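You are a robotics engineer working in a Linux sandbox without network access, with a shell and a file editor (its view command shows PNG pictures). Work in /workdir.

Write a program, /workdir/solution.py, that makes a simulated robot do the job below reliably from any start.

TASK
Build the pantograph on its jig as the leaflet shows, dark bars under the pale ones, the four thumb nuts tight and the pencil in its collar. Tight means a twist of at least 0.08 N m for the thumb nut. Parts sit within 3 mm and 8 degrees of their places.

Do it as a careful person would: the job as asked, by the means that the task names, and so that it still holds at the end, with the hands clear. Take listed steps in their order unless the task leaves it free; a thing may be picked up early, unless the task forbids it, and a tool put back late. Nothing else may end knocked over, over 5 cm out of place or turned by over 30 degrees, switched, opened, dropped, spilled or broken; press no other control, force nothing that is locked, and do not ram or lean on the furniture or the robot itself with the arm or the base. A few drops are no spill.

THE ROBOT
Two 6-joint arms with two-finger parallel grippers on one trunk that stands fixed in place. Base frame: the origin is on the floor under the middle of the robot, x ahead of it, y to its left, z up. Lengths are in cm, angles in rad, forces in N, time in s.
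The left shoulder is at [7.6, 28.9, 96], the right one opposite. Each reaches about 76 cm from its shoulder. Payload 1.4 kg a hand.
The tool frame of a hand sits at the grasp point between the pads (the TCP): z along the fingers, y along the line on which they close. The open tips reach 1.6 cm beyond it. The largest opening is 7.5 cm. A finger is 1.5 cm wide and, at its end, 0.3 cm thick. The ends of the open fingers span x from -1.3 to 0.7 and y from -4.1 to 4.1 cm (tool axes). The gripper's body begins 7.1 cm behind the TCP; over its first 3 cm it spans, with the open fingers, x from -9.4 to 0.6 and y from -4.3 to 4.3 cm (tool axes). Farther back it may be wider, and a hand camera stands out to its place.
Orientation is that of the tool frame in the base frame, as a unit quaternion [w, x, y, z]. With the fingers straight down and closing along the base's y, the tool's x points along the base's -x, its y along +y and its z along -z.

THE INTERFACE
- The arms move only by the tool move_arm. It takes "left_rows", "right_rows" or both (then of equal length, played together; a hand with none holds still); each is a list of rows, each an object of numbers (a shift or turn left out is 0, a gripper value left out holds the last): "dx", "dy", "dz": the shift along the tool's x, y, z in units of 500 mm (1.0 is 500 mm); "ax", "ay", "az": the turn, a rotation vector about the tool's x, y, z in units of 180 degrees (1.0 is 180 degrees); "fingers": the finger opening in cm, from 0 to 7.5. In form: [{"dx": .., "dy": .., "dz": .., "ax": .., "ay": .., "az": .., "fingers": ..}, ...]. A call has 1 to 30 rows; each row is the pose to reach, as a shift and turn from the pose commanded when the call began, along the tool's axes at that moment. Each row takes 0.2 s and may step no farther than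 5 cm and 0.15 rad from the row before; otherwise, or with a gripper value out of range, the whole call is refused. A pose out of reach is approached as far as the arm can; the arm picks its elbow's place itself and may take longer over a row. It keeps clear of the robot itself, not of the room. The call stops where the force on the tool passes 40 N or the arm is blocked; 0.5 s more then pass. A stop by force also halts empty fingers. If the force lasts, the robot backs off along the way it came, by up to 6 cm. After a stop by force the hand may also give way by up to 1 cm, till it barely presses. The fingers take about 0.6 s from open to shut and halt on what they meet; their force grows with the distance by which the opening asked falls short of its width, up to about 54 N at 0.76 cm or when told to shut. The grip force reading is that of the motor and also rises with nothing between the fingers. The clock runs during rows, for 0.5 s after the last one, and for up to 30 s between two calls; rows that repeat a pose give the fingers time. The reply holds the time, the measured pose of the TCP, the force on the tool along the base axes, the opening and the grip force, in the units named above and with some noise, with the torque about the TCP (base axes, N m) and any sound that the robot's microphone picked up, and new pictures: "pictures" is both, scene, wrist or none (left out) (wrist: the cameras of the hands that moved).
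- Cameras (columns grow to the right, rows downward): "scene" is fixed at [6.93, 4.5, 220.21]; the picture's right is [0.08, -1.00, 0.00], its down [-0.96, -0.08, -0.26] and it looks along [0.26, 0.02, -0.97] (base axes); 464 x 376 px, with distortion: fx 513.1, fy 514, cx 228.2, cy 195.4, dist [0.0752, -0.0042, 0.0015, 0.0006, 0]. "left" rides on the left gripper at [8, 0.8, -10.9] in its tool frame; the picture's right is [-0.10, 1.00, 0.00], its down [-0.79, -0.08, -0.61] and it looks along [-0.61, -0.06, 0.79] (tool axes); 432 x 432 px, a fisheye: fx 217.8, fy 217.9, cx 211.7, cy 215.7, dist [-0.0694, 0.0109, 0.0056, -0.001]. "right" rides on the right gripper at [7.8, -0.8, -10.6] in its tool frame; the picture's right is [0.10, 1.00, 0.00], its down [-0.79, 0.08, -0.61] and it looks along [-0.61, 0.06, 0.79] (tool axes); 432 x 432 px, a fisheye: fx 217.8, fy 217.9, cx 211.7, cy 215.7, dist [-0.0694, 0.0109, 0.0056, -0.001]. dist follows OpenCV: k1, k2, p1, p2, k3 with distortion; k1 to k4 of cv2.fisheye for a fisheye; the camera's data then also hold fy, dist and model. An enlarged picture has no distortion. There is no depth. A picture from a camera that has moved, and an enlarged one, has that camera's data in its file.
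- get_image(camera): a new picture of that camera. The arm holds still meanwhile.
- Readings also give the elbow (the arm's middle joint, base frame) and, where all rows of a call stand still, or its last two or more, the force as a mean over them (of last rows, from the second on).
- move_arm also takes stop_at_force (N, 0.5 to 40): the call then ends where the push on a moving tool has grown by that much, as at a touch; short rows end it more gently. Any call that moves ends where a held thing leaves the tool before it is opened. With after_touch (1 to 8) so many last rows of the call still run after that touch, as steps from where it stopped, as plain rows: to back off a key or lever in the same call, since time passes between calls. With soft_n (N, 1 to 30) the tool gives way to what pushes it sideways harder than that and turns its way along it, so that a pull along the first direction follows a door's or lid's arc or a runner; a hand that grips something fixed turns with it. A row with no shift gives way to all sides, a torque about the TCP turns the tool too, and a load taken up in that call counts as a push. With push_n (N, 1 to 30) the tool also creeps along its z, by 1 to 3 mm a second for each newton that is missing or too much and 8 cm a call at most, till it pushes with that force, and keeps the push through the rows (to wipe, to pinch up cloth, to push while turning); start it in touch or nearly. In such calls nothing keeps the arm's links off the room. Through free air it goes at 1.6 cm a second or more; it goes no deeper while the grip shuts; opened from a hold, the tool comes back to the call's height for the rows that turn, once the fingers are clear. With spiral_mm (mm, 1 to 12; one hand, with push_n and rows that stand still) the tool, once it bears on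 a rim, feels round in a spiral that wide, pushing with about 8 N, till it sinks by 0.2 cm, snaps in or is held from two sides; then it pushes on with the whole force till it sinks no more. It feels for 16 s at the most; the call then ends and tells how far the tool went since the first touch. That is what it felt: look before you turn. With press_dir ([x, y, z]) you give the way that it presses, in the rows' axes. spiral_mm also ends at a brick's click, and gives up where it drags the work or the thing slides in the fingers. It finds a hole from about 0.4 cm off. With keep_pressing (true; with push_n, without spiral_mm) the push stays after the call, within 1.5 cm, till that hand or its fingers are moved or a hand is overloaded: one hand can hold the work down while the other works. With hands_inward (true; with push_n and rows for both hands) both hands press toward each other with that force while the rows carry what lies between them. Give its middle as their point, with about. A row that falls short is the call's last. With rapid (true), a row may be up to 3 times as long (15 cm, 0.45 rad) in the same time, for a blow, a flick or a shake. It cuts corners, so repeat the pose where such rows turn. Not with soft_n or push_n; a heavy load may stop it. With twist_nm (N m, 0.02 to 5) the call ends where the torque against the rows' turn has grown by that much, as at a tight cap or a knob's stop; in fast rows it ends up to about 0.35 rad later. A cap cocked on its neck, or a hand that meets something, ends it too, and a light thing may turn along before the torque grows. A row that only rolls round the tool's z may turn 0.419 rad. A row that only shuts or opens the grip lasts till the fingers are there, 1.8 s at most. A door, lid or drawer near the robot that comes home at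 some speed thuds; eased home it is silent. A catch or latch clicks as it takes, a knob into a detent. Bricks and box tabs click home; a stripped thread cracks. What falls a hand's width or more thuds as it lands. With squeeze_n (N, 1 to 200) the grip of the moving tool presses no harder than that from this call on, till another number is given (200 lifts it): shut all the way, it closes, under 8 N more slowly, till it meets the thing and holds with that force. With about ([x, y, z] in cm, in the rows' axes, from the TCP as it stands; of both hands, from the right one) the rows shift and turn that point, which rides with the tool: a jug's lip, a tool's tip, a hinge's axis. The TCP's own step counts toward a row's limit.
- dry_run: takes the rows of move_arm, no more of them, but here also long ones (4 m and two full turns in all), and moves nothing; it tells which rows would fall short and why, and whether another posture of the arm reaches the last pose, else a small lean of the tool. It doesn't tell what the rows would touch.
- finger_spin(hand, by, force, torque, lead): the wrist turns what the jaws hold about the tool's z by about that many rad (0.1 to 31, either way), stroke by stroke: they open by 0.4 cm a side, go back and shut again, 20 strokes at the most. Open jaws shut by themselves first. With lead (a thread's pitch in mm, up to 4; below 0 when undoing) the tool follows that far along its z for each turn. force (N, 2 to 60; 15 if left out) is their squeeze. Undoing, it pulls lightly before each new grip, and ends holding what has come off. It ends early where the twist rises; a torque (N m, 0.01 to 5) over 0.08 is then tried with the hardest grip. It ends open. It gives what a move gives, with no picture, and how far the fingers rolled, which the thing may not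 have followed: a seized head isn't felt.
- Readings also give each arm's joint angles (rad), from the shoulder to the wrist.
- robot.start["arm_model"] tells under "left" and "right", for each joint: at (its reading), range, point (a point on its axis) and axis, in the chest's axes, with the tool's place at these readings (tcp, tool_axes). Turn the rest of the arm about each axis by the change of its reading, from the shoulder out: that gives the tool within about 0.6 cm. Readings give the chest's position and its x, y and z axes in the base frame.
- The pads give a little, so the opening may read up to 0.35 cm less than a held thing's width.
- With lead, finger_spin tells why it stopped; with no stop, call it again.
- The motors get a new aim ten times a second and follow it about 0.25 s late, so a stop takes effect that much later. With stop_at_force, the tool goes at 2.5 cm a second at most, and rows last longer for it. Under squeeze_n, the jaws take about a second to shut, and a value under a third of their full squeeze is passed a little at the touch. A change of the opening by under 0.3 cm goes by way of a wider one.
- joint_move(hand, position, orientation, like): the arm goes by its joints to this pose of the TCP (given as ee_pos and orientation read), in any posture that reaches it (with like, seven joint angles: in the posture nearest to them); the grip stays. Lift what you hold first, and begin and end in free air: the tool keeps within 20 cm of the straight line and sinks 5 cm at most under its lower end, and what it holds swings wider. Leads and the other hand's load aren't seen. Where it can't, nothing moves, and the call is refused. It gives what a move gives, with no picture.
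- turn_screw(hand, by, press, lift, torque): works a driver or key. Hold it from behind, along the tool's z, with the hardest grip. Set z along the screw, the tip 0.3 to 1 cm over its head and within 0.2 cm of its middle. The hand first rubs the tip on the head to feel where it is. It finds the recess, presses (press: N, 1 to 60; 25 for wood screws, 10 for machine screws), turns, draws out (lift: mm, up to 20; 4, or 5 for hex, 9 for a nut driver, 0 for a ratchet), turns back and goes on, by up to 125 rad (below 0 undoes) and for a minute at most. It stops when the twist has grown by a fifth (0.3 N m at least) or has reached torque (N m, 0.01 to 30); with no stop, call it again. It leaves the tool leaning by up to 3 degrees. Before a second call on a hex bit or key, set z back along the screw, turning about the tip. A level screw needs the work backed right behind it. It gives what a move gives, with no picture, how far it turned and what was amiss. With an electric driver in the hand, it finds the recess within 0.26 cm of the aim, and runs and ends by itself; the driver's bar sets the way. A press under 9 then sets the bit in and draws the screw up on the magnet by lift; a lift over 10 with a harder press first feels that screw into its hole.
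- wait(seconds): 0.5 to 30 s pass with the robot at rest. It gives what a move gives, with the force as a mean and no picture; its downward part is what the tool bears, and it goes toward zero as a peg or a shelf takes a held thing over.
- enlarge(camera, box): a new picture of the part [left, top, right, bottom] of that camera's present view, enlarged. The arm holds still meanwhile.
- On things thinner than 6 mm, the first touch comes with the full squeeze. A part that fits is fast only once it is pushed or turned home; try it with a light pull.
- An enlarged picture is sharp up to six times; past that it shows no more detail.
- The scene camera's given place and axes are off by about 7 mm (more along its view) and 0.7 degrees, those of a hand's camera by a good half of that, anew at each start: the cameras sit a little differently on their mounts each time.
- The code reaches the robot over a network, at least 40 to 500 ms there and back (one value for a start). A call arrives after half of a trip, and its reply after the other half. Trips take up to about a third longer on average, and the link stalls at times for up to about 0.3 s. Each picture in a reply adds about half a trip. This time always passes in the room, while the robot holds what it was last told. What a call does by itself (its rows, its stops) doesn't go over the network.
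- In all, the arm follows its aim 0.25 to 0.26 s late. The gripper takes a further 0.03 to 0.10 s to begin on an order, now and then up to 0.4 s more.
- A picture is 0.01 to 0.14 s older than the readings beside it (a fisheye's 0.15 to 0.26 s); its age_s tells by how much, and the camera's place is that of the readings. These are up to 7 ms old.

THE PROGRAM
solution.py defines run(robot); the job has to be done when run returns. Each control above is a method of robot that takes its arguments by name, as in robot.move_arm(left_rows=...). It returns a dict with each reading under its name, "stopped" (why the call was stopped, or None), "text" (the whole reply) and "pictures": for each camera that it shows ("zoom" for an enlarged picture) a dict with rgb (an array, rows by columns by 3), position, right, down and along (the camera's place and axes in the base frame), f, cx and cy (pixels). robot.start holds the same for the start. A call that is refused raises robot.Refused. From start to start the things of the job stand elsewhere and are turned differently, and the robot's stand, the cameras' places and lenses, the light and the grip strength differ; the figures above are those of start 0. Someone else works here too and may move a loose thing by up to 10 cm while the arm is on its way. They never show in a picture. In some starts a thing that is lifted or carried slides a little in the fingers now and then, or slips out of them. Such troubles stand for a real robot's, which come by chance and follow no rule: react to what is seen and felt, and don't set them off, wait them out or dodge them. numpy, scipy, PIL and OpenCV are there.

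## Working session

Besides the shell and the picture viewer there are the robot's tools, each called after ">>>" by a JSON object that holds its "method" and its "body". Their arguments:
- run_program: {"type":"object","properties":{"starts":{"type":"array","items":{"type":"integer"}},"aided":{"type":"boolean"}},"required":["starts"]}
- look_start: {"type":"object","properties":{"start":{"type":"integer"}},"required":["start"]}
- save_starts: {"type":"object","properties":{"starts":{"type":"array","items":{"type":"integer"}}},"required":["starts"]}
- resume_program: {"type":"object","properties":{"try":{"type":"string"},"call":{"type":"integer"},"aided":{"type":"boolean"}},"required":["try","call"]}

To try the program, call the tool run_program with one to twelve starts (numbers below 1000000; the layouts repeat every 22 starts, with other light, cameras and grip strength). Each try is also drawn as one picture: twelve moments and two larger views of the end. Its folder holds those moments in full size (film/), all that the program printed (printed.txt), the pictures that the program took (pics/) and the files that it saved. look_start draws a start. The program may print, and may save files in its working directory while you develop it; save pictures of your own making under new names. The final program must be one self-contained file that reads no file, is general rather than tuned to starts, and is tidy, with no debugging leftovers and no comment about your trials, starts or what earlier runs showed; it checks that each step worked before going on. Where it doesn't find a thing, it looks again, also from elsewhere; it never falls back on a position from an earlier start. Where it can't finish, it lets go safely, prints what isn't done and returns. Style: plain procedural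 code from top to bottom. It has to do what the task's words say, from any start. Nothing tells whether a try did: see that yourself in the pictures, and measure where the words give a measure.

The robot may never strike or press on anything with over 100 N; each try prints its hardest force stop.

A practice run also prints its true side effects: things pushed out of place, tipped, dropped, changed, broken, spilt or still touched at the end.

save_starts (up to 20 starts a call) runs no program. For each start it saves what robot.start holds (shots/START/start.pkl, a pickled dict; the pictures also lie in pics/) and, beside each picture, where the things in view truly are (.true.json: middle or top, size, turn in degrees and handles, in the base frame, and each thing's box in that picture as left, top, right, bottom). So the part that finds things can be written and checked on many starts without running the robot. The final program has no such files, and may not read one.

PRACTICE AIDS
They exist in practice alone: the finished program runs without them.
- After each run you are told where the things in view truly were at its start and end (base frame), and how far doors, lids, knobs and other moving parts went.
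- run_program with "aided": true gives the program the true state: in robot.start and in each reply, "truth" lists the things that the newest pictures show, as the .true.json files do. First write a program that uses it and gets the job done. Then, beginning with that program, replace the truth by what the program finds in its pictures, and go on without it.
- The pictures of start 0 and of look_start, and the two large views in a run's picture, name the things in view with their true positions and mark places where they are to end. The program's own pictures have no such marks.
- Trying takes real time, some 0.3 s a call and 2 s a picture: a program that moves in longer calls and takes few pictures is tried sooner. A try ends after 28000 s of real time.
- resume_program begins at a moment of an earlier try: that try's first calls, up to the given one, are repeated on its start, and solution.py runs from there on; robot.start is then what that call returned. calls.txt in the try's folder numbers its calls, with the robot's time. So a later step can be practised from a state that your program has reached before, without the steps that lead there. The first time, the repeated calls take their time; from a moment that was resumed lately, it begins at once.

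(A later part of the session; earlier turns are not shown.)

```bash
cd /workdir; cat src/50_look.py src/55_find.py
```

```text
# ---------------------------------------------------------------- looking

SEEN, SEEN_IN_HAND = 0.35, 0.25    # the share of a thing's edges that must be met for it to count as seen


def shape_of(name):
    kind = things[name]["kind"]
    if kind == "hand":
        return hand_shape(round(arms[name]["opening"], 2))
    return SHAPES.get("held post" if kind == "post" and things[name]["carrier"] in arms else kind)


def picture(hand, box=None):
    """What a hand's camera sees, or a box of that enlarged, once the arm has come to rest."""
    if not cell["pictures"]:
        time.sleep(0.25)
    if (hand, box) not in cell["pictures"]:
        robot = cell["robot"]
        reply = robot.enlarge(camera=hand, box=list(box)) if box else robot.get_image(camera=hand)
        cell["pictures"][hand, box] = reply["pictures"]["zoom" if box else hand]
    return cell["pictures"][hand, box]


def close_up(hand, place, radius):
    """An enlarged picture round a place in the base frame, in a list that is empty if it is out of view."""
    lens = cell["robot"].start["pictures"][hand]
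    point = apply(inv(where(hand + " camera")), place)
    pixel, size = project(lens, point), np.array(lens["rgb"].shape[1::-1])
    if point[2] < 1 or not in_picture(lens, pixel):
        return []
    half = np.clip(lens["f"] * radius / norm(point) / size[0], 1 / 12, 1 / 4) * size
    middle = np.clip(pixel, half, size - half)
    return [picture(hand, tuple(np.r_[middle - half, middle + half].astype(int).tolist()))]


def match(hand, name, pics, moved=0.0):
    """Fits a thing to pictures. Gives the share of its edges that are met, and what could be learnt."""
    frame, H = relation(name, hand + " camera")
    view = unit(frame[:3, 3]) @ frame[:3, :3]
    noise = spread(0.012, 0.012, 0.012, 0.1, 0.1, 0.05)
    if things[name]["kind"] in ("jig", *BARS):
        noise[:3, :3] += np.outer(view, view) * (0.003 * norm(frame[:3, 3])) ** 2
    else:
        noise += block_diag(np.outer(view, view) * (0.01 * norm(frame[:3, 3])) ** 2, np.eye(3) * 0.007 ** 2)
    before = H @ cell["doubt"] @ H.T + noise + moved
    to_camera = inv(where(hand + " camera"))
    others = [(shape_of(body), to_camera @ where(body)) for body in things if body != name and shape_of(body)]
    found, after, met = fit(pics, frame, [(shape_of(name), pose())], others, before) if pics else (frame, before, 0.0)
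    return met, (H, before, untwist(inv(frame) @ found), after)


def at_pads(name, hand, doubt):
    """A covariance given along the tool's axes between the fingertips, in a part's frame."""
    to_part = adjoint(where(hand, name) @ shift(0, 0, 1.2))
    return to_part @ doubt @ to_part.T


def stray(name):
    """The doubt about a thing that may have slid in the fingers, sit high on the jig or have been nudged."""
    thing = things[name]
    if thing["carrier"] in arms:
        return at_pads(name, thing["carrier"], spread(0.15, 0.01, 0.15, 0.3, 3, 0.3))
    if thing["carrier"] == "jig":
        return spread(0.04, 0.04, 0.25, 1.5, 1.5, 0.5)
    if name == "jig":
        return spread(0.2, 0.2, 0.01, 0.02, 0.02, 0.7)
    return along_axes(where(name), spread(0.2, 0.2, 0.03, 0.5, 0.5, 3))


def observe(hand, name, pics, strays=(0, 1, 4)):
    """Learns a thing's pose from pictures, allowing that it has moved if it fits clearly better so. Is it seen?"""
    fits = []
    for size in strays:
        moved = stray(name) * size ** 2
        met, lesson = match(hand, name, pics, moved)
        surprise = lesson[2] @ inv(lesson[1]) @ lesson[2]
        fits.append((met - 0.09 * len(fits) - 0.004 * max(surprise - 20, 0), moved, lesson))
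    score, moved, lesson = max(fits, key=lambda option: option[0])
    seen = score > (SEEN_IN_HAND if things[name]["carrier"] in arms else SEEN)
    if seen:
        loosen(name, moved)
        learn(*lesson)
    return seen


def pictures_of(hand, name):
    """The pictures that show a thing best from where a hand is."""
    kind = things[name]["kind"]
    if kind == "jig":
        return [picture(hand)] + close_up(hand, where(name)[:3, 3], 16)
    if kind in BARS:
        near = np.clip(where(hand, name)[0, 3], -PITCH / 2, PITCH / 2) * (len(BARS[kind]) > 2)
        return [picture(hand)] + close_up(hand, apply(where(name), (near, 0, BAR)), 8)
    height, radius = {"post": (2.2, 3.2), "nut": (0.8, 2.6)}.get(kind, (4.5, 5.5))
    return close_up(hand, apply(where(name), (0, 0, height)), radius)


def look_at(hand, name, **options):
    return observe(hand, name, pictures_of(hand, name), **options)


def check_ends(hand, name):
    """A bar also fits a tick off, or end for end; close-ups of its ends settle that. Was the belief right?"""
    half = PITCH * (len(BARS[name]) - 1) / 2
    pics = [pic for x in (-half, half) for pic in close_up(hand, apply(where(name), (x, 0, 1)), 3.5)]
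    options, shares = [upright((ticks * PITCH / 6, 0, 0), yaw) for yaw in (0, np.pi)[:3 - len(turns_of(name))]
                       for ticks in (0, -1, 1)], []
    for T in options:
        recast(name, T)
        shares.append(match(hand, name, pics, spread(0.2, 0.1, 0.2, 1, 1, 0.5))[0] - 0.06 * bool(shares))
        recast(name, inv(T))
    say('ends', name, len(pics), np.round(shares, 2))
    recast(name, options[np.argmax(shares)])
    if np.argmax(shares):
        loosen(name, spread(0.3, 0.2, 0.3, 1, 1.5, 1))
        observe(hand, name, pics + [picture(hand)])
    return not np.argmax(shares)


def look_round(hand, point=None):
    """Takes the hand's bearings from the jig, with a close-up of one point, and notes where the table is bare."""
    pics = close_up(hand, apply(where("jig"), [*POINTS[point], BOARD]), 3.5) if point else []
    seen = observe(hand, "jig", [picture(hand)] + pics)
    if seen:
        maps, weight = from_above(hand, TABLE)
        cell["table"] += [maps["table"] * weight, weight]
    return seen


# ---------------------------------------------------------------- finding things

GRID, CORNER, CELLS = 0.25, np.array([5.0, -85.0]), (320, 680)    # a map of the table, seen from above
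PLACES = CORNER + GRID * np.moveaxis(np.indices(CELLS), 0, 2)

# How things look from above: their material, and the length, width and height of the patch that it makes.
PATCHES = {"jig": ("wood", 37, 23, BOARD), "long dark bar": ("dark", 24.9, 2, BAR), "long pale bar": ("wood", 24.9, 2, BAR),
           "short dark bar": ("dark", 13.7, 2, BAR), "short pale bar": ("wood", 13.7, 2, BAR),
           "pencil in block": ("red", 4, 0.8, 6.5), "pencil": ("red", 7, 0.7, 0.4),
           "post": ("black", 2.6, 1.8, 1.1), "nut": ("brass", 2, 2, 1.0), "eyelet": ("eyelet", 1, 1, 3.3)}
LOOKOUTS = [(0, 0), (0, -28), (0, 28), (-14, -12), (-14, 12), (12, -14), (12, 14), (-14, -36), (12, -36), (-14, 40), (12, 40)]


def map_cells(points):
    return tuple(np.clip(np.round((points[..., :2] - CORNER) / GRID), 0, np.subtract(CELLS, 1)).astype(int).T)


def paint(image, corners, value):
    """Fills the convex outline of some places on a map."""
    cv2.fillConvexPoly(image, cv2.convexHull(np.round((corners[:, 1::-1] - CORNER[::-1]) / GRID).astype(np.int32)), value)


def disc(radius):
    return cv2.getStructuringElement(cv2.MORPH_ELLIPSE, (2 * round(radius / GRID) + 1,) * 2)


def onto_level(eye, points, level):
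    """Where the lines of sight through some points meet a level."""
    return eye + (points - eye) * (eye[2] - level) / np.maximum(eye[2] - points[..., 2:], 0.3)


def ramp(x, nothing, full):
    return np.clip((x - nothing) / (full - nothing), 0, 1)


def from_above(hand, level, beneath=()):
    """Maps of the materials that a hand's camera sees, and of how well it sees each place past the known things."""
    pic, camera = picture(hand), where(hand + " camera")
    eye = camera[:3, 3]
    pixels = project(pic, apply(inv(camera), np.dstack([PLACES, np.full(CELLS, level)])))
    slant = np.arctan2(norm(PLACES - eye[:2], axis=2), eye[2] - level)
    covered = np.zeros(CELLS, np.uint8)
    for name in filter(shape_of, set(things) - set(beneath)):
        for body in shape_of(name)["solids"][name == "jig":]:
            paint(covered, onto_level(eye, apply(where(name), body["corners"]), level), 1)
    weight = in_picture(pic, pixels) * ramp(slant, 1.15, 0.7) * (cv2.dilate(covered, disc(0.4)) == 0)
    logs = np.log(sample(pic["rgb"], pixels) + 10.0)
    seen = logs[in_picture(pic, pixels) & (slant < 1.45)]
    if len(seen) < 100:
        return dict.fromkeys(("table", *(patch[0] for patch in PATCHES.values())), 0 * weight), 0 * weight
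    lightest = seen[seen[:, 2] > np.percentile(seen[:, 2], 97) - 0.3]
    unclipped = lightest[lightest[:, 0] <= max(np.log(255), np.percentile(lightest[:, 0], 10))]
    red, green, blue = np.moveaxis(logs - np.median(unclipped, 0), 2, 0)
    light, warmth, yellow = (red + green + blue) / 3, red - blue, 2 * green - red - blue
    dark = ramp(warmth, 0.1, 0.25) * ramp(light, -0.3, -0.5) * ramp(yellow, 0.05, -0.08)
    return dict(table=ramp(warmth, 0.25, 0.12) * ramp(light, -0.65, -0.45), dark=dark,
                wood=ramp(warmth, 0.12, 0.25) * ramp(red, -0.8, -0.5) * ramp(yellow, -0.15, -0.03) * (1 - dark),
                black=ramp(light, -0.55, -1.0) * ramp(warmth, 0.4, 0.2),
                brass=ramp(warmth, 0.55, 0.8) * ramp(yellow, -0.05, 0.15),
                eyelet=ramp(cv2.blur(blue, (15, 15)) - blue, 0.05, 0.35) * ramp(warmth, 0.4, 0.6),
                red=ramp(warmth, 0.3, 0.6) * ramp(yellow, -0.22, -0.4)), weight


def patches(hand, kind):
    """Places on the lines of sight to patches that look like a thing, with their directions; the best first."""
    material, length, width, height = PATCHES[kind]
    level = TABLE + height + (kind in BARS)
    beneath = [name for name, thing in things.items()
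               if kind in BARS and PATCHES.get(thing["kind"], PATCHES[kind])[0] != material]
    maps, weight = from_above(hand, level, beneath)
    image, ground = maps[material] * (weight > 0), np.maximum(maps["table"], maps["wood"] * (material != "wood"))
    layers = np.float32([image, (1 - ground) * (weight > 0), np.maximum(image, (weight == 0) * ("short" in kind))])
    rim = 2.0 if kind == "jig" else 1.0
    size = round((np.hypot(length, width) / 2 + 3) / GRID)
    x, y = np.mgrid[-size:size + 1, -size:size + 1] * GRID
    yaws = np.linspace(0, np.pi, int(min(2.5 * length, 60)), endpoint=False)
    scores = []
    for yaw in yaws:
        past, beside = abs(x * np.cos(yaw) + y * np.sin(yaw)) - length / 2, abs(y * np.cos(yaw) - x * np.sin(yaw)) - width / 2
        out = np.maximum(past, beside)
        inside, near, far, ends = (area / area.sum() for area in (
            out <= 0, abs(out / rim - 0.6) < 0.4, abs(out - 1.6) < 0.6, (beside < -0.2) & (abs(past - 1.7) < 0.8)))
        kernels = (inside - near, -0.5 * far, -1.6 * ends * (kind in BARS))
        scores.append(sum(cv2.filter2D(layer, -1, kernel) for layer, kernel in zip(layers, kernels) if kernel.any()))
    best, found = np.max(scores, 0), []
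    if kind != "jig":
        best[(cv2.dilate(weight, disc(2 * (kind in BARS and bool(cell["used"][kind])))) < 0.4) | on_board(PLACES) & (material == "wood")] = 0
    least = 0.52 if kind == "jig" else 0.44 if kind in BARS else 0.3
    while best.max() > least and len(found) < (8 if length < 3 else 2):
        at = np.unravel_index(best.argmax(), CELLS)
        found.append((np.r_[PLACES[at], level], yaws[np.argmax([score[at] for score in scores])]))
        best[norm(PLACES - PLACES[at], axis=2) < (2.4 if length < 3 else max(4, width / 2))] = 0
    if "pale" in kind and len(cell["mounted"]) > len(SOCKETS):
        # On the board a pale bar shows by its eyelets alone.
        for (a, _), (b, _) in itertools.combinations(patches(hand, "eyelet"), 2):
            if abs(norm(b - a) / PITCH - 1) < 0.25 and on_board(np.array([a, b])).any():
                found += [(place, np.arctan2(*(b - a)[1::-1])) for place in ([a, b] if "long" in kind else [(a + b) / 2])]
    return found[:8]


def on_board(places, margin=0.0):
    jig = where("jig")
    return (abs((places[..., :2] - jig[:2, 3]) @ jig[:2, :2]) < np.subtract([18.5, 11.5], margin)).all(-1)


def bedded(kind, eye, place, yaws, lowest):
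    """Guesses, along a line of sight, of how a long part would lie on what is under it."""
    _, length, width, height = PATCHES[kind]
    heights, steps, slopes = relief([], 0), np.linspace(-0.5, 0.5, 51) * length, np.linspace(-0.5, 0.5, 51)
    found = []
    for level, yaw in itertools.product(TABLE + np.arange(lowest, 5, 0.5), yaws):
        foot = onto_level(eye, place, level + height)
        under = heights[map_cells(foot + np.outer(steps, [np.cos(yaw), np.sin(yaw), 0]))]
        bed, slope = min(zip((under - np.outer(slopes, steps)).max(1), slopes))
        T = upright([*foot[:2], bed], yaw) @ pose(rotation([0, -np.arctan(slope), 0])) @ RESTS[kind][0]
        if abs(bed - level) < 0.45:
            doubt = spread(50, 50, 0.15 * width, 6, 1, 6) + abs(slope) * spread(0, 0, 0.8, 0, 8, 0)
            found.append((T, along_axes(RESTS[kind][0], doubt), 0))
    return found


def guesses(kind, eye, place, yaw):
    """The poses that a thing may have if it makes a patch at a place, each with its doubt and its handicap."""
    height = PATCHES[kind][3]
    yaws = (yaw, yaw + np.pi) if kind in ("jig", "long pale bar", "pencil") else (yaw,)
    level = [upright(place - [0, 0, height], yaw) for yaw in yaws]
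    if kind == "jig":
        return [(T, spread(50, 50, 0.01, 0.05, 0.05, 5), 0) for T in level]
    if kind in BARS and not on_board(place):
        return [(T @ twist([0, 0, 0, 0, tip, 0]), spread(50, 50, 1, 1, 1, 3), 0.2 * abs(tip))
                for T in level for tip in (0, -0.1, 0.1)] + bedded(kind, eye, place, yaws, 0.5)
    if kind in BARS or kind == "pencil":
        return bedded(kind, eye, place, yaws, 0)
    ground = TABLE + BOARD * on_board(onto_level(eye, place, TABLE + BOARD + height))
    foot = onto_level(eye, place, ground + height) - [0, 0, height]
    poses = []
    for rest in RESTS[kind]:
        turns = range(0, 360, 30) if abs(rest[2, 2]) < 0.9 else (0, 30, 60) if kind == "post" else (0,)
        poses += [upright(foot, yaw + np.radians(turn)) @ rest for turn in turns]
    return [(T, along_axes(T, spread(50, 50, 0.02, 0.2, 0.2, 10)), 0.08 * (abs(T[2, 2]) < 0.9) - 0.03 * (T[2, 2] < -0.9))
            for T in poses]


def suppose(hand, name, kind, T, doubt):
    """Puts a thing into the belief, on the line of sight from a hand's camera."""
    put(name, kind, None, T, doubt)
    frame = where(name, hand + " camera")
    view = unit(frame[:3, 3]) @ frame[:3, :3]
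    across = 1.5 if kind == "jig" else 0.3 if kind in ("post", "nut") else 0.6
    tell(name, hand + " camera", frame, block_diag(np.eye(3) * across ** 2 + np.outer(view, view) * 1e3, np.eye(3) * 10))


def identify(hand, name, kind, place, yaw):
    """Takes a close look at a patch and, if it is the thing, keeps that in the belief."""
    earlier, pics, fits = things.get(name), None, []
    for T, doubt, handicap in guesses(kind, where(hand + " camera")[:3, 3], place, yaw):
        suppose(hand, name, kind, T, doubt)
        pics = pics or pictures_of(hand, name)
        fits.append((match(hand, name, pics)[0] - handicap, T, doubt))
    share, T, doubt = max(fits, key=lambda option: option[0], default=(0, None, None))
    if share > 0.48:
        suppose(hand, name, kind, T, doubt)
        if observe(hand, name, pics, (0,)):
            return True
    things.pop(name, None)
    if earlier:
        put(name, kind, None, earlier["pose"], spread(1, 1, 0.01, 0.05, 0.05, 2))
    return False


def check_rest(hand, name):
    """From some sides a small part fits more ways than one, so a poor or odd fit is made anew. Was the belief right?"""
    T, kind = where(name), things[name]["kind"]
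    if kind == "pencil" or (T[2, 2] > 0.9 and match(hand, name, pictures_of(hand, name))[0] > 0.55):
        return True
    forget(name)
    expect(identify(hand, name, kind, apply(T, (0, 0, PATCHES[kind][3])), yaw_of(T)), name + " isn't where it was")
    recast(name, max(turns_of(kind), key=lambda turn: np.trace(inv(T) @ where(name) @ turn)))
    return where(name)[:3, 2] @ T[:3, 2] > 0.9


def missing():
    """The parts that aren't known to be anywhere, as pairs of a name and a kind."""
    parts = [(bar, bar) for bar in sorted(BARS)] + [("pencil", "pencil in block"), ("pencil", "pencil")]
    parts += [(f"{kind} {k}", kind) for kind in ("post", "nut") for k in range(len(SOCKETS))]
    return [(name, kind) for name, kind in parts if name not in things]


def discover(hand):
    """Looks for all missing parts in a hand's view."""
    for kind in dict.fromkeys(kind for _, kind in missing()):
        for place, yaw in patches(hand, kind):
            name = next((name for name, other in missing() if other == kind), None)
            if not name or not identify(hand, name, kind, place, yaw):
                continue
            if kind in BARS:
                check_ends(hand, name)
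            elif kind == "pencil in block":
                put("block", "block", name, pose(), spread(0.1, 0.1, 0.01, 0.1, 0.1, 0.1))
                hand_over("block", None, 0)
                things[name]["kind"] = "pencil"
                hand_over(name, None, spread(0.05, 0.05, 0.03, 1, 1, 0), raised(where(name), 0.5))


def overlook(place, hand=None):
    """Brings the camera of the nearer hand to where it sees the table round a place. Gives the hand."""
    hand = hand or nearer_hand(place)
    base = arms[hand]["base"][:2, 3]
    away = np.clip(place, [25, -60], [70, 60]) - base
    tip = base + unit(away) * np.clip(norm(away) - 6, 26, 48)
    park(other(hand))
    travel(hand, pinch([*tip, TABLE + 19], np.arctan2(away[1], away[0]), 0.3), None if arms[hand]["holds"] else 7.5)
    return hand


def find_jig(near):
    for offset, by in itertools.product(LOOKOUTS[:5], (None, *HANDS)):
        if by is None or offset == (0, 0):
            hand = overlook(near + offset, by)
            if any(identify(hand, "jig", "jig", place, yaw) for place, yaw in patches(hand, "jig")):
                return hand
    raise Mishap("the jig isn't to be seen")


def search(near, found):
    """Looks over the table from one place after another till found() holds."""
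    for offset in LOOKOUTS:
        if found():
            break
        hand = overlook(near + offset)
        look_round(hand)
        discover(hand)
```

```bash
cd /workdir; cat src/60_plan.py src/90_run.py
```

```text
# ---------------------------------------------------------------- planning

PLATE = (18.0, 48.0)    # how far ahead and aside the gripper must keep from the plate that the arms stand on
TILTS = np.radians([0, 8, 16, 22, 28, 33, 38, 42, 46, -15])


def relief(without, margin, farthest=0.0):
    """The heights of all that stands about, widened by a margin; the leaflet is a slope behind the work."""
    bodies = [apply(where(name), body["corners"]) for name, thing in things.items()
              if thing["kind"] in SHAPES and name not in without and thing["carrier"] not in arms
              for body in SHAPES[thing["kind"]]["solids"]]
    heights = np.full(CELLS, TABLE, np.float32)
    for corners in sorted(bodies, key=lambda corners: corners[:, 2].max()):
        paint(heights, corners, corners[:, 2].max())
    foot = max(where("jig")[0, 3] + 15 if "jig" in things else 0, farthest + 1.5)
    return np.maximum(cv2.dilate(heights, disc(margin)), TABLE + 2.5 * (PLACES[..., 0] - foot))


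@functools.cache
def hand_points(opening):
    """Points on the fingers, and a little outside the gripper's body and its camera."""
    points = [(x, side * (opening / 2 + y), z) for side in (-1, 1) for z in np.arange(1.55, -6.5, -0.5)
              for x in np.linspace(0.55 + 0.1 * (1.55 - z), -0.75 - 1.15 * (1.55 - z), int(7 - 2 * z))
              for y in (0, 0.25 + 0.3 * (1.55 - z))]
    points += box(np.arange(-10, 1.6, 0.7), np.arange(-5.25, 5.3, 0.7), [-5.8])
    points += box([0.6], np.arange(-4.55, 4.6, 0.7), np.arange(-9.5, -6, 0.7))
    points += box(np.arange(1.5, 7, 0.7), np.arange(-2.1, 2.2, 0.7), [-9.5])
    points += box(np.arange(7, 10.6, 0.7), np.arange(-2.1, 2.2, 0.7), [-9.8, -13])
    points = np.array(points + box([-12, -4], [-4, 4], [-14, -22]))
    return points[points[:, 0] + points[:, 2] < np.where(points[:, 2] < -9, -0.6, 9)]


def headroom(points, heights):
    return (points[:, 2] - heights[map_cells(points)]).min()


def pinch(tip, yaw, tilt):
    """The tool's pose with the fingertips at a place, leaning back by tilt from straight down."""
    x = -0.1 + 0.65 * np.clip(tilt / 0.7, -1, 1)
    lowest = ((0.55 if tilt > 0 else -0.75) - x) * np.sin(tilt)
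    return upright(np.add(tip, [0, 0, lowest]), yaw) @ pose(rotation([0, np.pi - tilt, 0])) @ shift(-x, 0, -1.6)


def nearer_hand(place):
    return min(HANDS, key=lambda hand: norm(place[:2] - arms[hand]["base"][:2, 3]))


def bearing(hand, place):
    """The direction from an arm's base to a place."""
    return np.arctan2(*(place[:2] - arms[hand]["base"][:2, 3])[::-1])


def backed(hand, T, height, back=None):
    """A pose raised, and drawn a little toward the arm's base."""
    away = T[:2, 3] - arms[hand]["base"][:2, 3]
    back = height * np.clip((norm(away) - 35) / 80, 0, 0.3) if back is None else back
    return shift(*(-back * unit(away)), height) @ T


def turns_of(kind):
    """The turns that leave a part looking the same."""
    count = {"post": 4, "nut": 24, "pencil": 24, "long pale bar": 1}.get(kind, 2)
    return [upright((0, 0, 0), 2 * np.pi * k / count) for k in range(count)]


def grips_of(kind, rests):
    """Poses of the tool in a part's frame, for a part that is upright or rests in one of these ways."""
    if kind in BARS:
        places = (0, -2.5, 2.5) if "short" in kind else (-8.4, -5.6, -2.8, 2.8, 5.6, 8.4)
        yaws = (0, np.pi) if kind == "long pale bar" else (0,)
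        return [pinch((x, 0, 0.06), yaw, tilt) for x in places for yaw in yaws for tilt in TILTS]
    height = {"post": 1.25, "nut": 0.35, "pencil": 6.0}[kind]
    grips = [pinch((0, 0, height), 0, tilt) for tilt in TILTS]
    grips += [upright((0, 0, 0), yaw) @ pinch((-0.08 * (kind == "nut"), 0, height), 0, tilt)
              for yaw in np.radians([0, 5, 10] if kind == "nut" else [0]) for tilt in np.radians([49, 51, 53, 54.5, 58])]
    if kind == "post":
        grips += [pinch((0, 0, BLOCK + 0.25), yaw, tilt)
                  for yaw in np.radians([22, 45, 68]) for tilt in np.radians([0, 22, 38, 44, 51, 57, 62])]
    if kind == "pencil":
        grips.append(pinch((0, 0, height), 0, np.radians(65)))
    place = {"post": (0.5, 0, 0.3), "nut": (0, 0, 0.25), "pencil": (1.7, 0, 0.06)}[kind]
    return grips + [inv(rest) @ pinch(place, yaw, tilt) for rest in rests if rest[2, 2] < 0.9
                    for yaw in (0, np.pi) for tilt in np.radians([-40, -32, 0, 20, 35, 50])]


def by_stud(kind, grip):
    return kind == "post" and grip[2, 3] > BLOCK + 1.3


def stance_cost(hand, T, opening, maps):
    """How awkward a pose of the tool is; endless if it is out of reach or the hand would hit something."""
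    if T[2, 2] > -0.4 or norm(T[:2, 3] - arms[hand]["base"][:2, 3]) > 76:
        return np.inf
    q = joints_for(hand, T)
    if leeway(q) < -0.05:
        return np.inf
    spare = min(leeway(q), leeway(joints_for(hand, backed(hand, T, 8))))
    points = apply(T, hand_points(opening))
    room = headroom(points, maps[0])
    on_robot = (points[:, 0] + 0.4 * np.maximum(hand_points(opening)[:, 0], 0) < PLATE[0]) & (abs(points[:, 1]) < PLATE[1])
    if spare < -0.05 or room < -0.6 or (on_robot & (points[:, 2] < arms[hand]["base"][2, 3])).any():
        return np.inf
    return (1.5 * lean(T) ** 2 + 0.4 * q[5] ** 2 + 1.5 * (q[4] - np.pi / 2) ** 2 + 20 * max(0.3 - spare, 0) ** 2
            + 10 * max(0.95 - q[2], 0) ** 2 + 15 * (spare < 0)
            + 1.5 * (headroom(points, maps[1]) < -0.05) + (25 - 60 * room) * (room < -0.05))


def surroundings(name, T):
    return [relief([name], margin, apply(T, shape_of(name)["edges"][:, :3])[:, 0].max()) for margin in (0.25, 1.0)]


def best_stance(hand, kind, T, grip, maps):
    """The cost of holding a part in a pose with a grip, and the turn of the part that suits best."""
    return min(((stance_cost(hand, T @ turn @ grip, WIDTHS[kind] + 1.4, maps), turn) for turn in turns_of(kind)),
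               key=lambda option: option[0])


def stances(kind, grips, T, maps):
    """For each hand and grip, the cost of holding a part in a pose, and the turn of the part that suits best."""
    costs, turns = zip(*[best_stance(hand, kind, T, grip, maps) for hand in HANDS for grip in grips])
    return np.array(costs), turns


def resting_places(name, rests):
    """Yields poses in which a part can be laid on the bare table or board, the handiest for both arms first."""
    kind, heights = things[name]["kind"], relief([name], 1.5)
    votes, views = cell["table"]
    bare = cv2.erode((votes > 0.5 * views + 0.1).astype(np.uint8), disc(1.0)) > 0
    outline = SHAPES[kind]["edges"][::5, :3]
    sockets = apply(where("jig"), [[*POINTS[socket], 0] for socket in SOCKETS])
    options = [(np.hypot(max(x, 30) - 6, abs(y) + 30) + 0.1 * abs(x - 30) + 6 * abs(np.cos(yaw)) * (kind in BARS), x, y, yaw, k)
               for x in range(24, 60) for y in range(-36, 37, 2) for k, rest in enumerate(rests)
               for yaw in np.radians(range(0, 360 // len(turns_of(kind)), 15) if abs(rest[2, 2]) > 0.9 else range(0, 360, 30))]
    taken = []
    for spacing, (_, x, y, yaw, k) in itertools.product((9, 3), sorted(options)):
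        points = apply(upright((x, y, 0), yaw) @ rests[k], outline)
        under, board = map_cells(points), on_board(points, 1.5).all()
        clear = norm(sockets[:, None, :2] - points[:, :2], axis=2).min() > 2.5 if board else bare[under].all()
        if clear and heights[under].max() < TABLE + BOARD * board + 0.15:
            key = np.array([x, y, 8 * yaw, 9 * k])
            if all(norm(key - earlier) >= np.clip(len(taken) / 6, 3, spacing) for earlier in taken):
                taken.append(key)
                yield upright((x, y, TABLE + BOARD * board), yaw) @ rests[k]


def plan_move(name, goal):
    """The hand and grip to take a part with, and where to set it down for another grip if that serves better."""
    kind, start = things[name]["kind"], where(name)
    rests = [rest for rest in RESTS[kind] if rest[2, 2] > start[2, 2] - 0.4]
    grips = grips_of(kind, rests)
    options = list(itertools.product(HANDS, range(len(grips))))
    extra = np.array([0.02 * grips[k][0, 3] ** 2 + 3 * by_stud(kind, grips[k]) + 1.5 * cell["used"][name, hand, k]
                      for hand, k in options])
    at_start, turns = stances(kind, grips, start, surroundings(name, start))
    at_goal = stances(kind, grips, goal, surroundings(name, goal))[0]
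    at_goal += [6 * lean(grips[k]) ** 2 + 8 * by_stud(kind, grips[k]) for _, k in options]
    places, maps = resting_places(name, rests), surroundings(name, pose())
    stops, between, onward = [None], np.zeros((0, len(options))), at_goal[None]
    for enough in (4, 15, 15, 30, 30, 30) if np.isfinite(at_start.min()) and np.isfinite(at_goal.min()) else ():
        if (at_start + extra + onward).min() < enough:
            break
        for T in itertools.islice(places, 14 * len(rests)):
            stops.append(T)
            between = np.vstack([between, stances(kind, grips, T, maps)[0]])
        for _ in range(4):
            from_stop = 2 + (between + extra + onward.min(0)).min(1)
            onward = np.vstack([at_goal, between + from_stop[:, None]])
    costs = at_start + extra + onward
    stop, option = np.unravel_index(costs.argmin(), costs.shape)
    hand, k = options[option]
    return dict(cost=costs.min(), name=name, hand=hand, grip=turns[option] @ grips[k], stop=stops[stop],
                key=(name, hand, k), to_grip=at_start.min())


def plan_drag(name):
    """The hand, its pose on top of a lying part (in that part's frame) and the way that leads into the open."""
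    T, body = where(name), shape_of(name)["solids"][0]
    maps, outline = surroundings(name, T), apply(T, body["corners"])
    expect(np.ptp(outline[:, 2]) < 2.3 or T[2, 2] < 0.99, name + " can't be reached")
    room = GRID * cv2.distanceTransform(np.uint8(maps[0] < outline[:, 2].min() + 0.8), cv2.DIST_L2, 3)
    far = np.min([norm(PLACES - arm["base"][:2, 3], axis=2) for arm in arms.values()], 0)
    worth = np.sqrt(np.minimum(room, 4)) - 0.05 * abs(far - 40)
    ways = sorted(circle(4.5, 0), key=lambda way: -sum(worth[map_cells(outline + k * way)].mean() for k in (0.3, 0.6, 1)))
    options = []
    for (rank, way), hand, aside in itertools.product(enumerate(ways[:5]), HANDS, (-0.25, 0, 0.3)):
        tip = np.r_[(outline.mean(0) + aside * WIDTHS[things[name]["kind"]] * unit(way))[:2], outline[:, 2].max()]
        for yaw, tilt, roll in np.radians(box(range(-90, 91, 30), (20, 35, 48, 54, 60, 64), (-90, 0, 90))):
            tool = pinch(tip, bearing(hand, tip) + yaw, tilt) @ upright((0, 0, 0), roll)
            ends = apply(tool, box((-0.75, 0.55), (-0.25, 0.25), [1.55]))
            tool[:3, 3] += tip - ends[ends[:, 2] < ends[:, 2].min() + 0.05].mean(0)
            cost = sum(stance_cost(hand, shift(*(k * way)) @ tool, 0, maps) for k in (0, 1))
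            options.append((cost + rank + 30 * (aside + 0.25) ** 2, hand, inv(T) @ tool, way))
    cost, *plan = min(options, key=lambda option: option[0])
    expect(cost < 50, name + " can't be reached")
    return plan


def travel(hand, T, fingers=None):
    """Takes the tool to a pose in free air, no higher over the things between than is safe."""
    arm, start = arms[hand], where(hand)
    points = hand_points(4.0)
    if arm["holds"]:
        points = np.r_[points, apply(where(arm["holds"], hand), shape_of(arm["holds"])["edges"][::3, :3])]
    heights = relief([], 2.0, max(apply(U, points[points[:, 2] > 0])[:, 0].max() for U in (start, T)) + 1)
    routes = []
    for rise, back in itertools.product((0, 2, 4, 7, 10, 14), (0, 2, 6, 12)):
        top = max(start[2, 3], T[2, 3]) + rise
        vias = [backed(hand, U, top - U[2, 3], back * (norm(U[:2, 3] - arm["base"][:2, 3]) > 30 + back)) for U in (start, T)]
        a, b = (joints_for(hand, via) for via in vias)
        swing = list(np.linspace(*np.clip([a, b], *END_STOPS), 2 + int(abs(b - a).max() / 0.08)))
        room = min(headroom(apply(tool_at(hand, q, np.zeros(6)), points), heights) for q in swing)
        cost = rise + 0.5 * back + 100 * max(1.5 - room, 0) + 300 * max(-min(leeway(a), leeway(b)), 0)
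        routes.append((cost, vias, swing))
    _, vias, swing = min(routes, key=lambda route: route[0])
    path = [arm["joints"]]
    for q in straight(hand, start, vias[0], 3) + swing[1:-1] + straight(hand, vias[1], vias[1], 3) + straight(hand, vias[1], T, 3):
        if abs(q - path[-1]).max() > 0.01:
            path.append(q)
    follow(hand, path + [joints_for(hand, T)] * (len(path) == 1), fingers)


def parking(hand):
    """A pose up and out to a hand's own side."""
    side = 1 if hand == "left" else -1
    return pinch(arms[hand]["base"][:3, 3] + [18, 10 * side, -2], 0.4 * side, 0)


def park(hand):
    if norm(difference(parking(hand), where(hand))[:3]) > 4:
        travel(hand, parking(hand))


def other(hand):
    return HANDS[1 - HANDS.index(hand)]


# ---------------------------------------------------------------- the job

def calibrate(hand):
    """Looks at the fingers and the jig from three places, which tells the errors of an arm and its camera."""
    park(other(hand))
    away = where("jig")[:2, 3] - arms[hand]["base"][:2, 3]
    for reach, height, yaw, opening in ((-14, 18, 0, 6.0), (-8, 14, 0.7, 3.0), (-12, 13, -0.7, 4.5)):
        place = arms[hand]["base"][:2, 3] + unit(away) * np.clip(norm(away) + reach, 24, 56 + reach)
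        travel(hand, pinch([*place, TABLE + height], np.arctan2(away[1], away[0]) + yaw, 0.2), opening)
        observe(hand, hand, close_up(hand, apply(where(hand), (0, 0, -1)), 2.5 + opening / 2), (0,))
        expect(look_round(hand) or look_at(hand, "jig") or yaw, "the jig isn't where it was")


def survey():
    for hand in HANDS:
        aim_anew(hand)
        glide(hand, parking(hand), step=4)
    find_jig(np.array([48.0, 0.0]))
    for hand in HANDS:
        calibrate(hand)
    search(where("jig")[:2, 3], lambda: not missing())


def clear_hands():
    """Sees what the hands still hold, and lifts them out of the work."""
    for hand, arm in arms.items():
        low = where(hand)[2, 3] < TABLE + 12
        if arm["holds"]:
            shut(hand, 200)
            if arm["opening"] < 0.25:
                forget(arm["holds"])
                arm["holds"] = None
        elif low:
            release(hand, min(arm["opening"] + 1.4, max(arm["opening"], 3.8)))
        if low:
            glide(hand, raised(where(hand), 3), backed(hand, where(hand), 7), touching=True)
        attempt(aim_anew, hand)


def take_stock():
    """Checks from above where the jig is and that the uppermost parts on it are in place; seeks what was lost."""
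    hand = overlook(where("jig")[:2, 3])
    if not look_at(hand, "jig"):
        hand = find_jig(where("jig")[:2, 3])
    for k, step in enumerate(STEPS):
        if step in cell["mounted"] and not any(set(step[1]) & set(later[1]) for later in STEPS[k + 1:] if later in cell["mounted"]):
            hand = confirm(hand, step)
    if "last seen" in cell:
        search(cell.pop("last seen"), lambda: not missing())


def undone():
    return [step for step in STEPS if step not in cell["mounted"]
            or (step[0] == "nut" and cell["mounted"][step] not in cell["tight"])]


def attempt(action, *arguments):
    """Does something and tells whether it worked."""
    try:
        action(*arguments)
    except (Mishap, cell["robot"].Refused) as trouble:
        print("Trouble:", str(trouble).split(";")[0])
        say("TROUBLE", trouble)
        return False
    return True


def build():
    tries = dict.fromkeys(STEPS, 0)
    while undone() and tries[undone()[0]] < 12:
        step = undone()[0]
        tries[step] += 1
        if not attempt(tighten if step in cell["mounted"] else mount, step) or not undone():
            any(attempt(clear_hands) and attempt(take_stock) for _ in range(4))


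def run(robot):
    begin(robot)
    if any(attempt(survey) for _ in range(3)):
        build()
    for hand, arm in arms.items():
        if arm["holds"] and not attempt(lay_down, hand):
            attempt(clear_hands)
        attempt(park, hand)
    for kind, points in undone():
        print("Not done:", kind, "at", " and ".join(points))
```

```bash
cd /workdir; cat src/70_work.py
```

```text
# ---------------------------------------------------------------- picking and placing

def grips_well(hand, width):
    return -min(0.45, 0.6 * width) < arms[hand]["opening"] - width < 0.15


def keep_in_sight(hand, name):
    if not look_at(hand, name):
        forget(name)
        raise Mishap(name + " isn't where it was")


def pick(hand, name, grip, cost):
    kind = things[name]["kind"]
    park(other(hand))
    travel(hand, backed(hand, where(name) @ grip, 8), WIDTHS[kind] + 1.5)
    look_round(hand)
    keep_in_sight(hand, name)
    expect(check_ends(hand, name) if kind in BARS else check_rest(hand, name), name + " lies otherwise than it seemed")
    expect(stance_cost(hand, where(name) @ grip, WIDTHS[kind] + 1.4, surroundings(name, where(name))) < cost + 45,
           name + " can't be taken this way")
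    glide(hand, raised(where(name) @ grip, {"post": 3.6, "pencil": 3.0}.get(kind, 2.2)))
    keep_in_sight(hand, name)
    glide(hand, raised(where(name) @ grip, 0.1), step=0.7)
    look_at(hand, name)
    home_in(hand, where(name) @ grip, (0, 0, 1.2), (0.18, 0.18, 0.12, 2, 2, 3), tries=4)
    shut(hand, 200)
    expect(grips_well(hand, 0.6 if by_stud(kind, grip) else WIDTHS[kind]), name + " isn't in the fingers")
    hand_over(name, hand, at_pads(name, hand, spread(0.07, 0.3, 0.04, 3, 0.7, 5)))
    tell(name, hand, inv(grip), at_pads(name, hand, spread(9, 0.06, 9, 0.7, 90, 1)))
    arms[hand].update(holds=name, tries=0)
    glide(hand, raised(where(hand), 5 if kind == "pencil" else 3), step=1.0, touching=True)
    expect(arms[hand]["opening"] > 0.25, name + " has slipped out")
    look_at(hand, name)


def withdraw(hand):
    glide(hand, raised(where(hand), 2), backed(hand, where(hand), 5))
    aim_anew(hand)
    look_round(hand)


def let_go(hand):
    release(hand, WIDTHS[things[arms[hand]["holds"]]["kind"]] + 1.4)
    arms[hand]["holds"] = None


def lay_down(hand, place=None):
    """Sets down what a hand holds at a place or, if that doesn't suit, wherever there is room."""
    name = arms[hand]["holds"]
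    kind, maps, options = things[name]["kind"], surroundings(name, pose()), []
    for T in itertools.chain([] if place is None else [place], itertools.islice(resting_places(name, RESTS[kind][:2]), 250)):
        cost, turn = best_stance(hand, kind, T, where(hand, name), maps)
        options.append((cost, T @ turn))
        if cost < (np.inf if T is place else 15):
            break
    cost, T = min(options, key=lambda option: option[0], default=(np.inf, None))
    expect(np.isfinite(cost), "no room to set down " + name)
    park(other(hand))
    travel(hand, backed(hand, T @ where(hand, name), 4))
    look_round(hand)
    look_at(hand, name)
    glide(hand, raised(T @ where(hand, name), 1.0))
    glide(hand, raised(T @ where(hand, name), -0.3), step=0.4, touching=True)
    hand_over(name, None, along_axes(T, spread(0.1, 0.1, 0.2, 3, 3, 2)))
    tell(name, None, T, along_axes(T, spread(9, 9, 0.02, 0.2, 0.2, 90)))
    let_go(hand)
    withdraw(hand)
    keep_in_sight(hand, name)


def drag(name):
    """Slides a part that can't be gripped where it lies into the open, with the shut fingertips on top of it."""
    hand, touch, way = plan_drag(name)
    park(other(hand))
    travel(hand, backed(hand, where(name) @ touch, 6), 3)
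    look_round(hand)
    keep_in_sight(hand, name)
    glide(hand, raised(where(name) @ touch, 2))
    keep_in_sight(hand, name)
    T = where(name) @ touch
    glide(hand, raised(T, 0.5), step=0.3, fingers=0)
    home_in(hand, raised(T, 0.5), (0, 0, 1.2), (0.18, 0.18, 0.2, 3, 3, 5), tries=3)
    lower_by_shoulder(hand, where(hand)[2, 3] - T[2, 3] + 0.7)
    pressed = raised(where(hand), -0.3 - 1.6 * (norm(T[:2, 3] - arms[hand]["base"][:2, 3]) / 70) ** 2)
    glide(hand, pressed, shift(*way) @ pressed, step=0.4, touching=True)
    withdraw(hand)


def shift_block(name):
    """Slides the pencil's block a little aside, once, if it stands between a part and the arm. Tells whether it did."""
    if not {"block", "pencil"} <= set(things) - {name} or cell["used"]["block"]:
        return False
    place = where(name)[:3, 3]
    hand = nearer_hand(place)
    line = upright(place, bearing(hand, place))
    beyond, beside, _ = apply(inv(line), where("block")[:3, 3])
    way = shift(*(3.5 * np.sign(beside) * line[:3, 1]))
    maps = [relief(["block", "pencil"], margin, place[0]) for margin in (0.25, 1.0)]

    def at(tilt, height=0.0):
        return pinch(where("block")[:3, 3] + [0, 0, 2.4 + height], bearing(hand, where("block")[:3, 3]), tilt)

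    cost, tilt = min((stance_cost(hand, at(tilt), 6.2, maps) + stance_cost(hand, way @ at(tilt), 6.2, maps), tilt) for tilt in TILTS)
    free = maps[0][map_cells(apply(way @ where("block"), circle(2.2, 0)))].max() < TABLE + 0.1
    if not (-16 < beyond < 0 and abs(beside) < 6 and cost < 25 and free):
        return False
    park(other(hand))
    travel(hand, at(tilt, 8), 6.2)
    for height in (2.5, 0):
        expect(look_at(hand, "block"), "the pencil's block isn't where it was")
        glide(hand, at(tilt, height), step=1.0)
    home_in(hand, at(tilt), (0, 0, 1.2), (0.3, 0.3, 0.3, 3, 3, 4), tries=3)
    shut(hand, 20)
    expect(grips_well(hand, 4.4), "the pencil's block isn't in the fingers")
    cell["used"]["block"] = 1
    glide(hand, way @ where(hand), step=0.4, touching=True)
    say('BLOCK', way[:3, 3], state(hand))
    release(hand, 6.2)
    glide(hand, raised(where(hand), 8))
    forget("pencil")
    search(cell.pop("last seen"), lambda: "pencil" in things)
    return True


# ---------------------------------------------------------------- mounting

def seat_of(kind, points):
    """A part's place on the jig; for a nut, where it rests on its thread."""
    a, b = POINTS[points[0]], POINTS[points[-1]]
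    heights = {"post": SOCKET_FLOOR, "nut": NUT_LOOSE, "pencil": BOARD}
    height = heights.get(kind, SOCKET_FLOOR + BLOCK + BAR * ("pale" in kind))
    return upright([*(a + b) / 2, height], np.arctan2(*(b - a)[::-1]))


def off_seat(name, points):
    """How far, at the most, a part is beside and above its seat."""
    kind = things[name]["kind"]
    holes = np.array([[(k - (len(points) - 1) / 2) * PITCH, 0, 0] for k in range(len(points))])
    T, seat = where(name, "jig"), seat_of(kind, points)
    off = apply(T, holes * np.sign(T[:3, 0] @ seat[:3, 0])) - apply(seat, holes)
    return norm(off[:, :2], axis=1).max(), off[:, 2].max()


def studs_under(kind, points):
    return [] if kind == "post" else [cell["mounted"]["post", (point,)] for point in points if point in SOCKETS]


def entry(kind, points, seat):
    """The pose of a part where it just begins to go into its seat (a pose on the jig), or over its studs."""
    T = where("jig") @ seat
    if kind == "post":
        return raised(T, BOARD - SOCKET_FLOOR - 0.03)
    if kind == "pencil":
        return pose(T[:3, :3], apply(where("long pale bar"), (PITCH, 0, 1.5)))
    tops = np.array([apply(where(post), (0, 0, STUD)) for post in studs_under(kind, points)])
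    places = apply(where("jig"), [[*POINTS[point], 0] for point in points if point in SOCKETS])
    a, b = tops[-1] - tops[0], places[-1] - places[0]
    turn = np.arctan2(np.cross(b, a)[2], a @ b)
    return upright(tops.mean(0), turn) @ shift(*-places.mean(0)[:2], -T[2, 3]) @ T


def insert(hand, name, points, seat):
    """Brings a held part into its seat; where it meets an edge, it is rocked, or lifted and set in anew."""
    kind, studs = things[name]["kind"], studs_under(things[name]["kind"], points)
    tolerance, above, stages, play = {
        "post": ((0.06, 0.06, 0.15, 1.5, 1.5, 2), 0.45, (0,), 0.3),
        "nut": ((0.06, 0.06, 0.15, 1.5, 1.5, 20), 0.35, (0,), 0.2),
        "pencil": ((0.1, 0.1, 0.2, 1, 1, 20), 0.9, (2.2, 0.6), 0.4)}.get(
        kind, ((0.05, 0.05, 0.15, 1.0, 1.0, 0.45), 0.4, (1.0, 0), 0.4))
    middle = np.mean([POINTS[point] for point in points if point in SOCKETS or kind == "pencil"], 0)
    middle = apply(inv(seat), [*middle, seat[2, 3]])
    socket = points[0] if kind == "post" else None

    def goal(aside=(0, 0)):
        away = seat_place - arms[hand]["base"][:2, 3]
        return shift(*(aside[0] * unit(away) + aside[1] * unit(away)[::-1] * [-1, 1]), 0) @ entry(kind, points, seat) @ where(hand, name)

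    def sinks(aside, height):
        depth = entry(kind, points, seat)[2, 3] - (where("jig") @ seat)[2, 3] - height
        glide(hand, raised(goal(aside), -depth - 0.35), step=0.3, touching=True)
        say('stage', height, np.round(off_seat(name, points), 2), state(hand))
        if off_seat(name, points)[1] > height + 0.7 * play:
            rock(hand)
        if height == stages[-1]:
            loosen("jig", 0.02 * stray("jig"))
            look_round(hand)
            if kind in BARS:
                look_at(hand, name)
        beside, over = off_seat(name, points)
        say('sunk', height, np.round([beside, over], 2), state(hand), truth_near(kind, where(name)[:3, 3]))
        return beside < 0.45 and over < height + play

    seat_place = (where("jig") @ seat)[:2, 3]
    travel(hand, backed(hand, goal(), 3.5))
    for aside in ((0, 0), (-0.05, 0), (0.1, 0), (0, 0.1), (0, -0.1), (-0.15, 0)):
        loosen(name, 0.04 * stray(name))
        expect(look_round(hand, socket), "the jig isn't where it was")
        expect(look_at(hand, name), name + " has moved in the fingers")
        for post in studs:
            loosen(post, spread(0.02, 0.02, 0.01, 0.5, 0.5, 1))
            look_at(hand, post, strays=(0,))
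        if kind == "pencil":
            observe(hand, "long pale bar", close_up(hand, entry(kind, points, seat)[:3, 3], 4), (0,))
        expect(leeway(joints_for(hand, goal())) > -0.08, "the seat is out of reach with this grip")
        glide(hand, raised(goal(aside), above + 1.0))
        glide(hand, raised(goal(aside), above + 0.1), step=0.5)
        look_round(hand, socket)
        if kind in BARS:
            look_at(hand, name)
        for _ in range(3):
            before = arms[hand]["aim"]
            home_in(hand, goal(aside), apply(where(name, hand), middle), tolerance, above, 5)
            if before is arms[hand]["aim"]:
                break
            look_round(hand)
        lower_by_shoulder(hand, apply(where(name), middle)[2] - entry(kind, points, seat)[2, 3] + 0.3)
        say('lowered', aside, difference(where(name), entry(kind, points, seat)), state(hand))
        if all(sinks(aside, height) for height in stages):
            return
        glide(hand, raised(where(hand), goal()[2, 3] + above + 1.0 - where(hand)[2, 3]), backed(hand, goal(), 3.5),
              step=0.5, touching=True)
    raise Mishap(name + " doesn't go in")


def confirm(hand, step):
    """Checks, if need be from further places, that a mounted part sits in its seat; if not, it counts as loose."""
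    name, seen = cell["mounted"][step], False
    place = (where("jig") @ seat_of(*step))[:2, 3]
    for offset in (None, (0, 0), (-6, 14), (-6, -14)):
        if offset:
            hand = overlook(place + offset)
            look_round(hand)
        if look_at(hand, name):
            seen = True
            beside, over = off_seat(name, step[1])
            say('confirm', name, np.round([beside, over], 2), truth_near(step[0], where(name)[:3, 3]))
            if beside < 0.45 and over < 0.4:
                return hand
    del cell["mounted"][step]
    if seen:
        hand_over(name, None, stray(name) / 4)
    else:
        forget(name)
    raise Mishap(name + " isn't in its seat")


def forget_all_near(place):
    """Drops the loose parts round a place from the belief, the nearest last, so that they get a closer look."""
    loose = [(norm(where(name)[:3, 3] - place), name) for name, thing in things.items()
             if thing["kind"] in WIDTHS and thing["carrier"] is None]
    for distance, name in sorted(loose, reverse=True):
        if distance < 12:
            forget(name)


def mount(step):
    """Takes a part one move further toward its seat."""
    kind, points = step
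    seat = seat_of(kind, points)
    hand = next((hand for hand in HANDS if arms[hand]["holds"]), None)
    if hand is None:
        def loose():
            return [name for name, thing in things.items() if thing["kind"] == kind and thing["carrier"] is None]

        search(where("jig")[:2, 3], loose)
        expect(loose(), f"no {kind} is to be seen")
        plans = [plan_move(name, where("jig") @ seat) for name in loose()]
        plan = min(plans, key=lambda plan: plan["cost"] - 20 * on_board(where(plan["name"])[:3, 3]))
        say('PLAN', step, plan['key'], round(plan['cost'], 1), 'tilt', np.degrees(lean(where(plan['name']) @ plan['grip'])).round(), plan['grip'][:3, 3], None if plan['stop'] is None else untwist(plan['stop']))
        hand, name, hopeless = plan["hand"], plan["name"], np.isinf(plan["cost"])
        cell["used"].update([name, plan["key"]])
        if plan["to_grip"] > 15 and shift_block(name):
            return None
        dragged = plan["to_grip"] > 45 and cell["used"][name] > (1 if hopeless else 3) and attempt(drag, name)
        if dragged or hopeless:
            forget_all_near(where(name)[:3, 3])
            raise Mishap(name + " couldn't be gripped where it lay")
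        pick(hand, name, plan["grip"], plan["cost"])
        if plan["stop"] is not None:
            return lay_down(hand, plan["stop"])
    name, place = arms[hand]["holds"], where("jig") @ seat
    park(other(hand))
    cost, turn = best_stance(hand, kind, place, where(hand, name), surroundings(name, place))
    arms[hand]["tries"] += 1
    if things[name]["kind"] != kind or not np.isfinite(cost) or (arms[hand]["tries"] > 2 and kind != "pencil"):
        return lay_down(hand)
    insert(hand, name, points, seat @ turn)
    let_go(hand)
    doubts = {"post": spread(0.04, 0.04, 0.01, 0.2, 0.2, 1.5), "nut": spread(0.06, 0.06, 0.05, 1, 1, 1),
              "pencil": spread(0.12, 0.12, 0.05, 1.5, 1.5, 1)}
    put(name, kind, "jig", seat @ turn, doubts.get(kind, spread(0.06, 0.06, 0.03, 0.5, 0.2, 0.3)))
    cell["mounted"][step] = name
    withdraw(hand)
    confirm(hand, step)


# ---------------------------------------------------------------- the nuts

FIRM = 0.23      # N m: a reading of the twist that is well over 0.08 even with the joints' friction taken off
ASTRIDE = 5.0    # the opening of the fingers between two strokes


def stroke_plan(name, post):
    """The hand, its tilt and the first and last yaw of the best stroke that it can turn a nut by."""
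    place = where(name)[:2, 3]
    maps = [relief([name, post], 0.5)] * 2
    strokes = []
    for hand, tilt in itertools.product(HANDS, TILTS):
        yaws = bearing(hand, place) + np.radians(np.arange(120, -121, -4))
        poses = [pinch([*place, TABLE + NUT_TIGHT + 0.35], yaw, tilt) for yaw in yaws]
        clear = [stance_cost(hand, T, ASTRIDE, maps) < 15 for T in poses]
        for bend, worth in ((0.2, 1.0), (0.05, 0.55)):
            free = [leeway(joints_for(hand, T) - [0, 0, bend, 0, 0, 0]) > 0.03 for T in poses]
            for usable, run in itertools.groupby(zip(np.logical_and(clear, free), yaws), lambda pair: pair[0]):
                run = [yaw for _, yaw in run]
                if usable and len(run) > 5:
                    strokes.append((worth * (run[0] - run[-1]) * (1 - 0.8 * abs(tilt)), hand, tilt, run[0], run[-1]))
    expect(strokes, name + " can't be turned where it is")
    return max(strokes)[1:]


def tighten(step):
    """Turns a nut stroke by stroke till it is down on the bar and resists, then tries it with twice the twist asked."""
    name = cell["mounted"][step]
    hand, tilt, first, last = stroke_plan(name, studs_under(*step)[0])
    say('strokes', hand, np.degrees([tilt, first, last]))

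    def gap():
        return where(name, "jig")[2, 3] - NUT_TIGHT

    def at(yaw, height=0.0):
        return pinch([*where(name)[:2, 3], where("jig")[2, 3] + NUT_TIGHT + 0.55 + height], yaw, tilt)

    def approach():
        travel(hand, backed(hand, at(first), 4), ASTRIDE)
        expect(look_round(hand) and look_at(hand, name), name + " isn't to be seen on its post")
        glide(hand, at(first, 1.8), at(first, 0.1), step=0.8)
        look_round(hand)
        look_at(hand, name)

    def swing(start, end, pace, dip, **options):
        yaws = np.linspace(start, end, 2 + int(abs(end - start) / pace))
        poses = [at(yaw, -dip * min(abs(yaw - start), 1)) for yaw in yaws]
        return follow(hand, [arms[hand]["joints"]] + through(hand, poses), rapid=True, **options)

    def turn(end, pace, squeeze, torque):
        """Grips, turns till a torque is reached, lets go and goes back. Tells how the stroke ended."""
        if norm(difference(at(first), where(hand))[:3]) > 1.5:
            approach()
        home_in(hand, at(first), (0, 0, 1.2), (0.25, 0.25, 0.2, 2.5, 2.5, 20), tries=3)
        shut(hand, squeeze)
        expect(grips_well(hand, WIDTHS["nut"]), name + " isn't between the fingers")
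        reply = swing(first, end, min(pace, 0.22 / (1 + 1.2 * abs(tilt))), 0.15, touching=True, twist_nm=torque)
        held = grips_well(hand, WIDTHS["nut"])
        turned = (first - yaw_of(where(hand)[:, 1:]) + np.pi / 2 + 0.5) % (2 * np.pi) - 0.5
        say('turned', round(turned, 2), gap().round(2), difference(where(hand), at(first - turned))[:3].round(2), state(hand), reply[hand + '_ft_torque'], reply[hand + '_finger_force'], truth_near('nut', where(name)[:3, 3]))
        release(hand, ASTRIDE)
        drop = np.clip(gap(), 0, THREAD * max(turned, 0) / (2 * np.pi))
        hand_over(name, "jig", spread(0.015, 0.015, drop / 2, 0.3, 0.3, 0), raised(where(name), -drop))
        loosen("jig", 0.005 * stray("jig"))
        if held and not reply["stopped"] and reply[hand + "_ft_torque"][2] < FIRM:
            swing(first - turned, first, 0.36 / (1 + 3 * abs(tilt)), 0)
            return "free"
        withdraw(hand)
        return "firm" if held and "torque" in (reply["stopped"] or "torque") else "slipped"

    park(other(hand))
    for stroke in range(int(55 / (first - last)) + 3):
        if stroke % 4 == 3:
            look_round(hand)
            look_at(hand, name)
        ending = turn(last, 0.22, 22, 0.2) if gap() > 0.3 else turn(last, 0.14, 38, 0.11)
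        tight = ending != "free" and gap() < 0.25 and any(turn(max(first - 0.6, last), 0.11, 45, 0.16) == "firm" for _ in range(3))
        if tight:
            break
    else:
        withdraw(hand)
    confirm(hand, step)
    expect(tight and gap() < 0.3, name + " isn't tight yet")
    cell["tight"].add(name)
```

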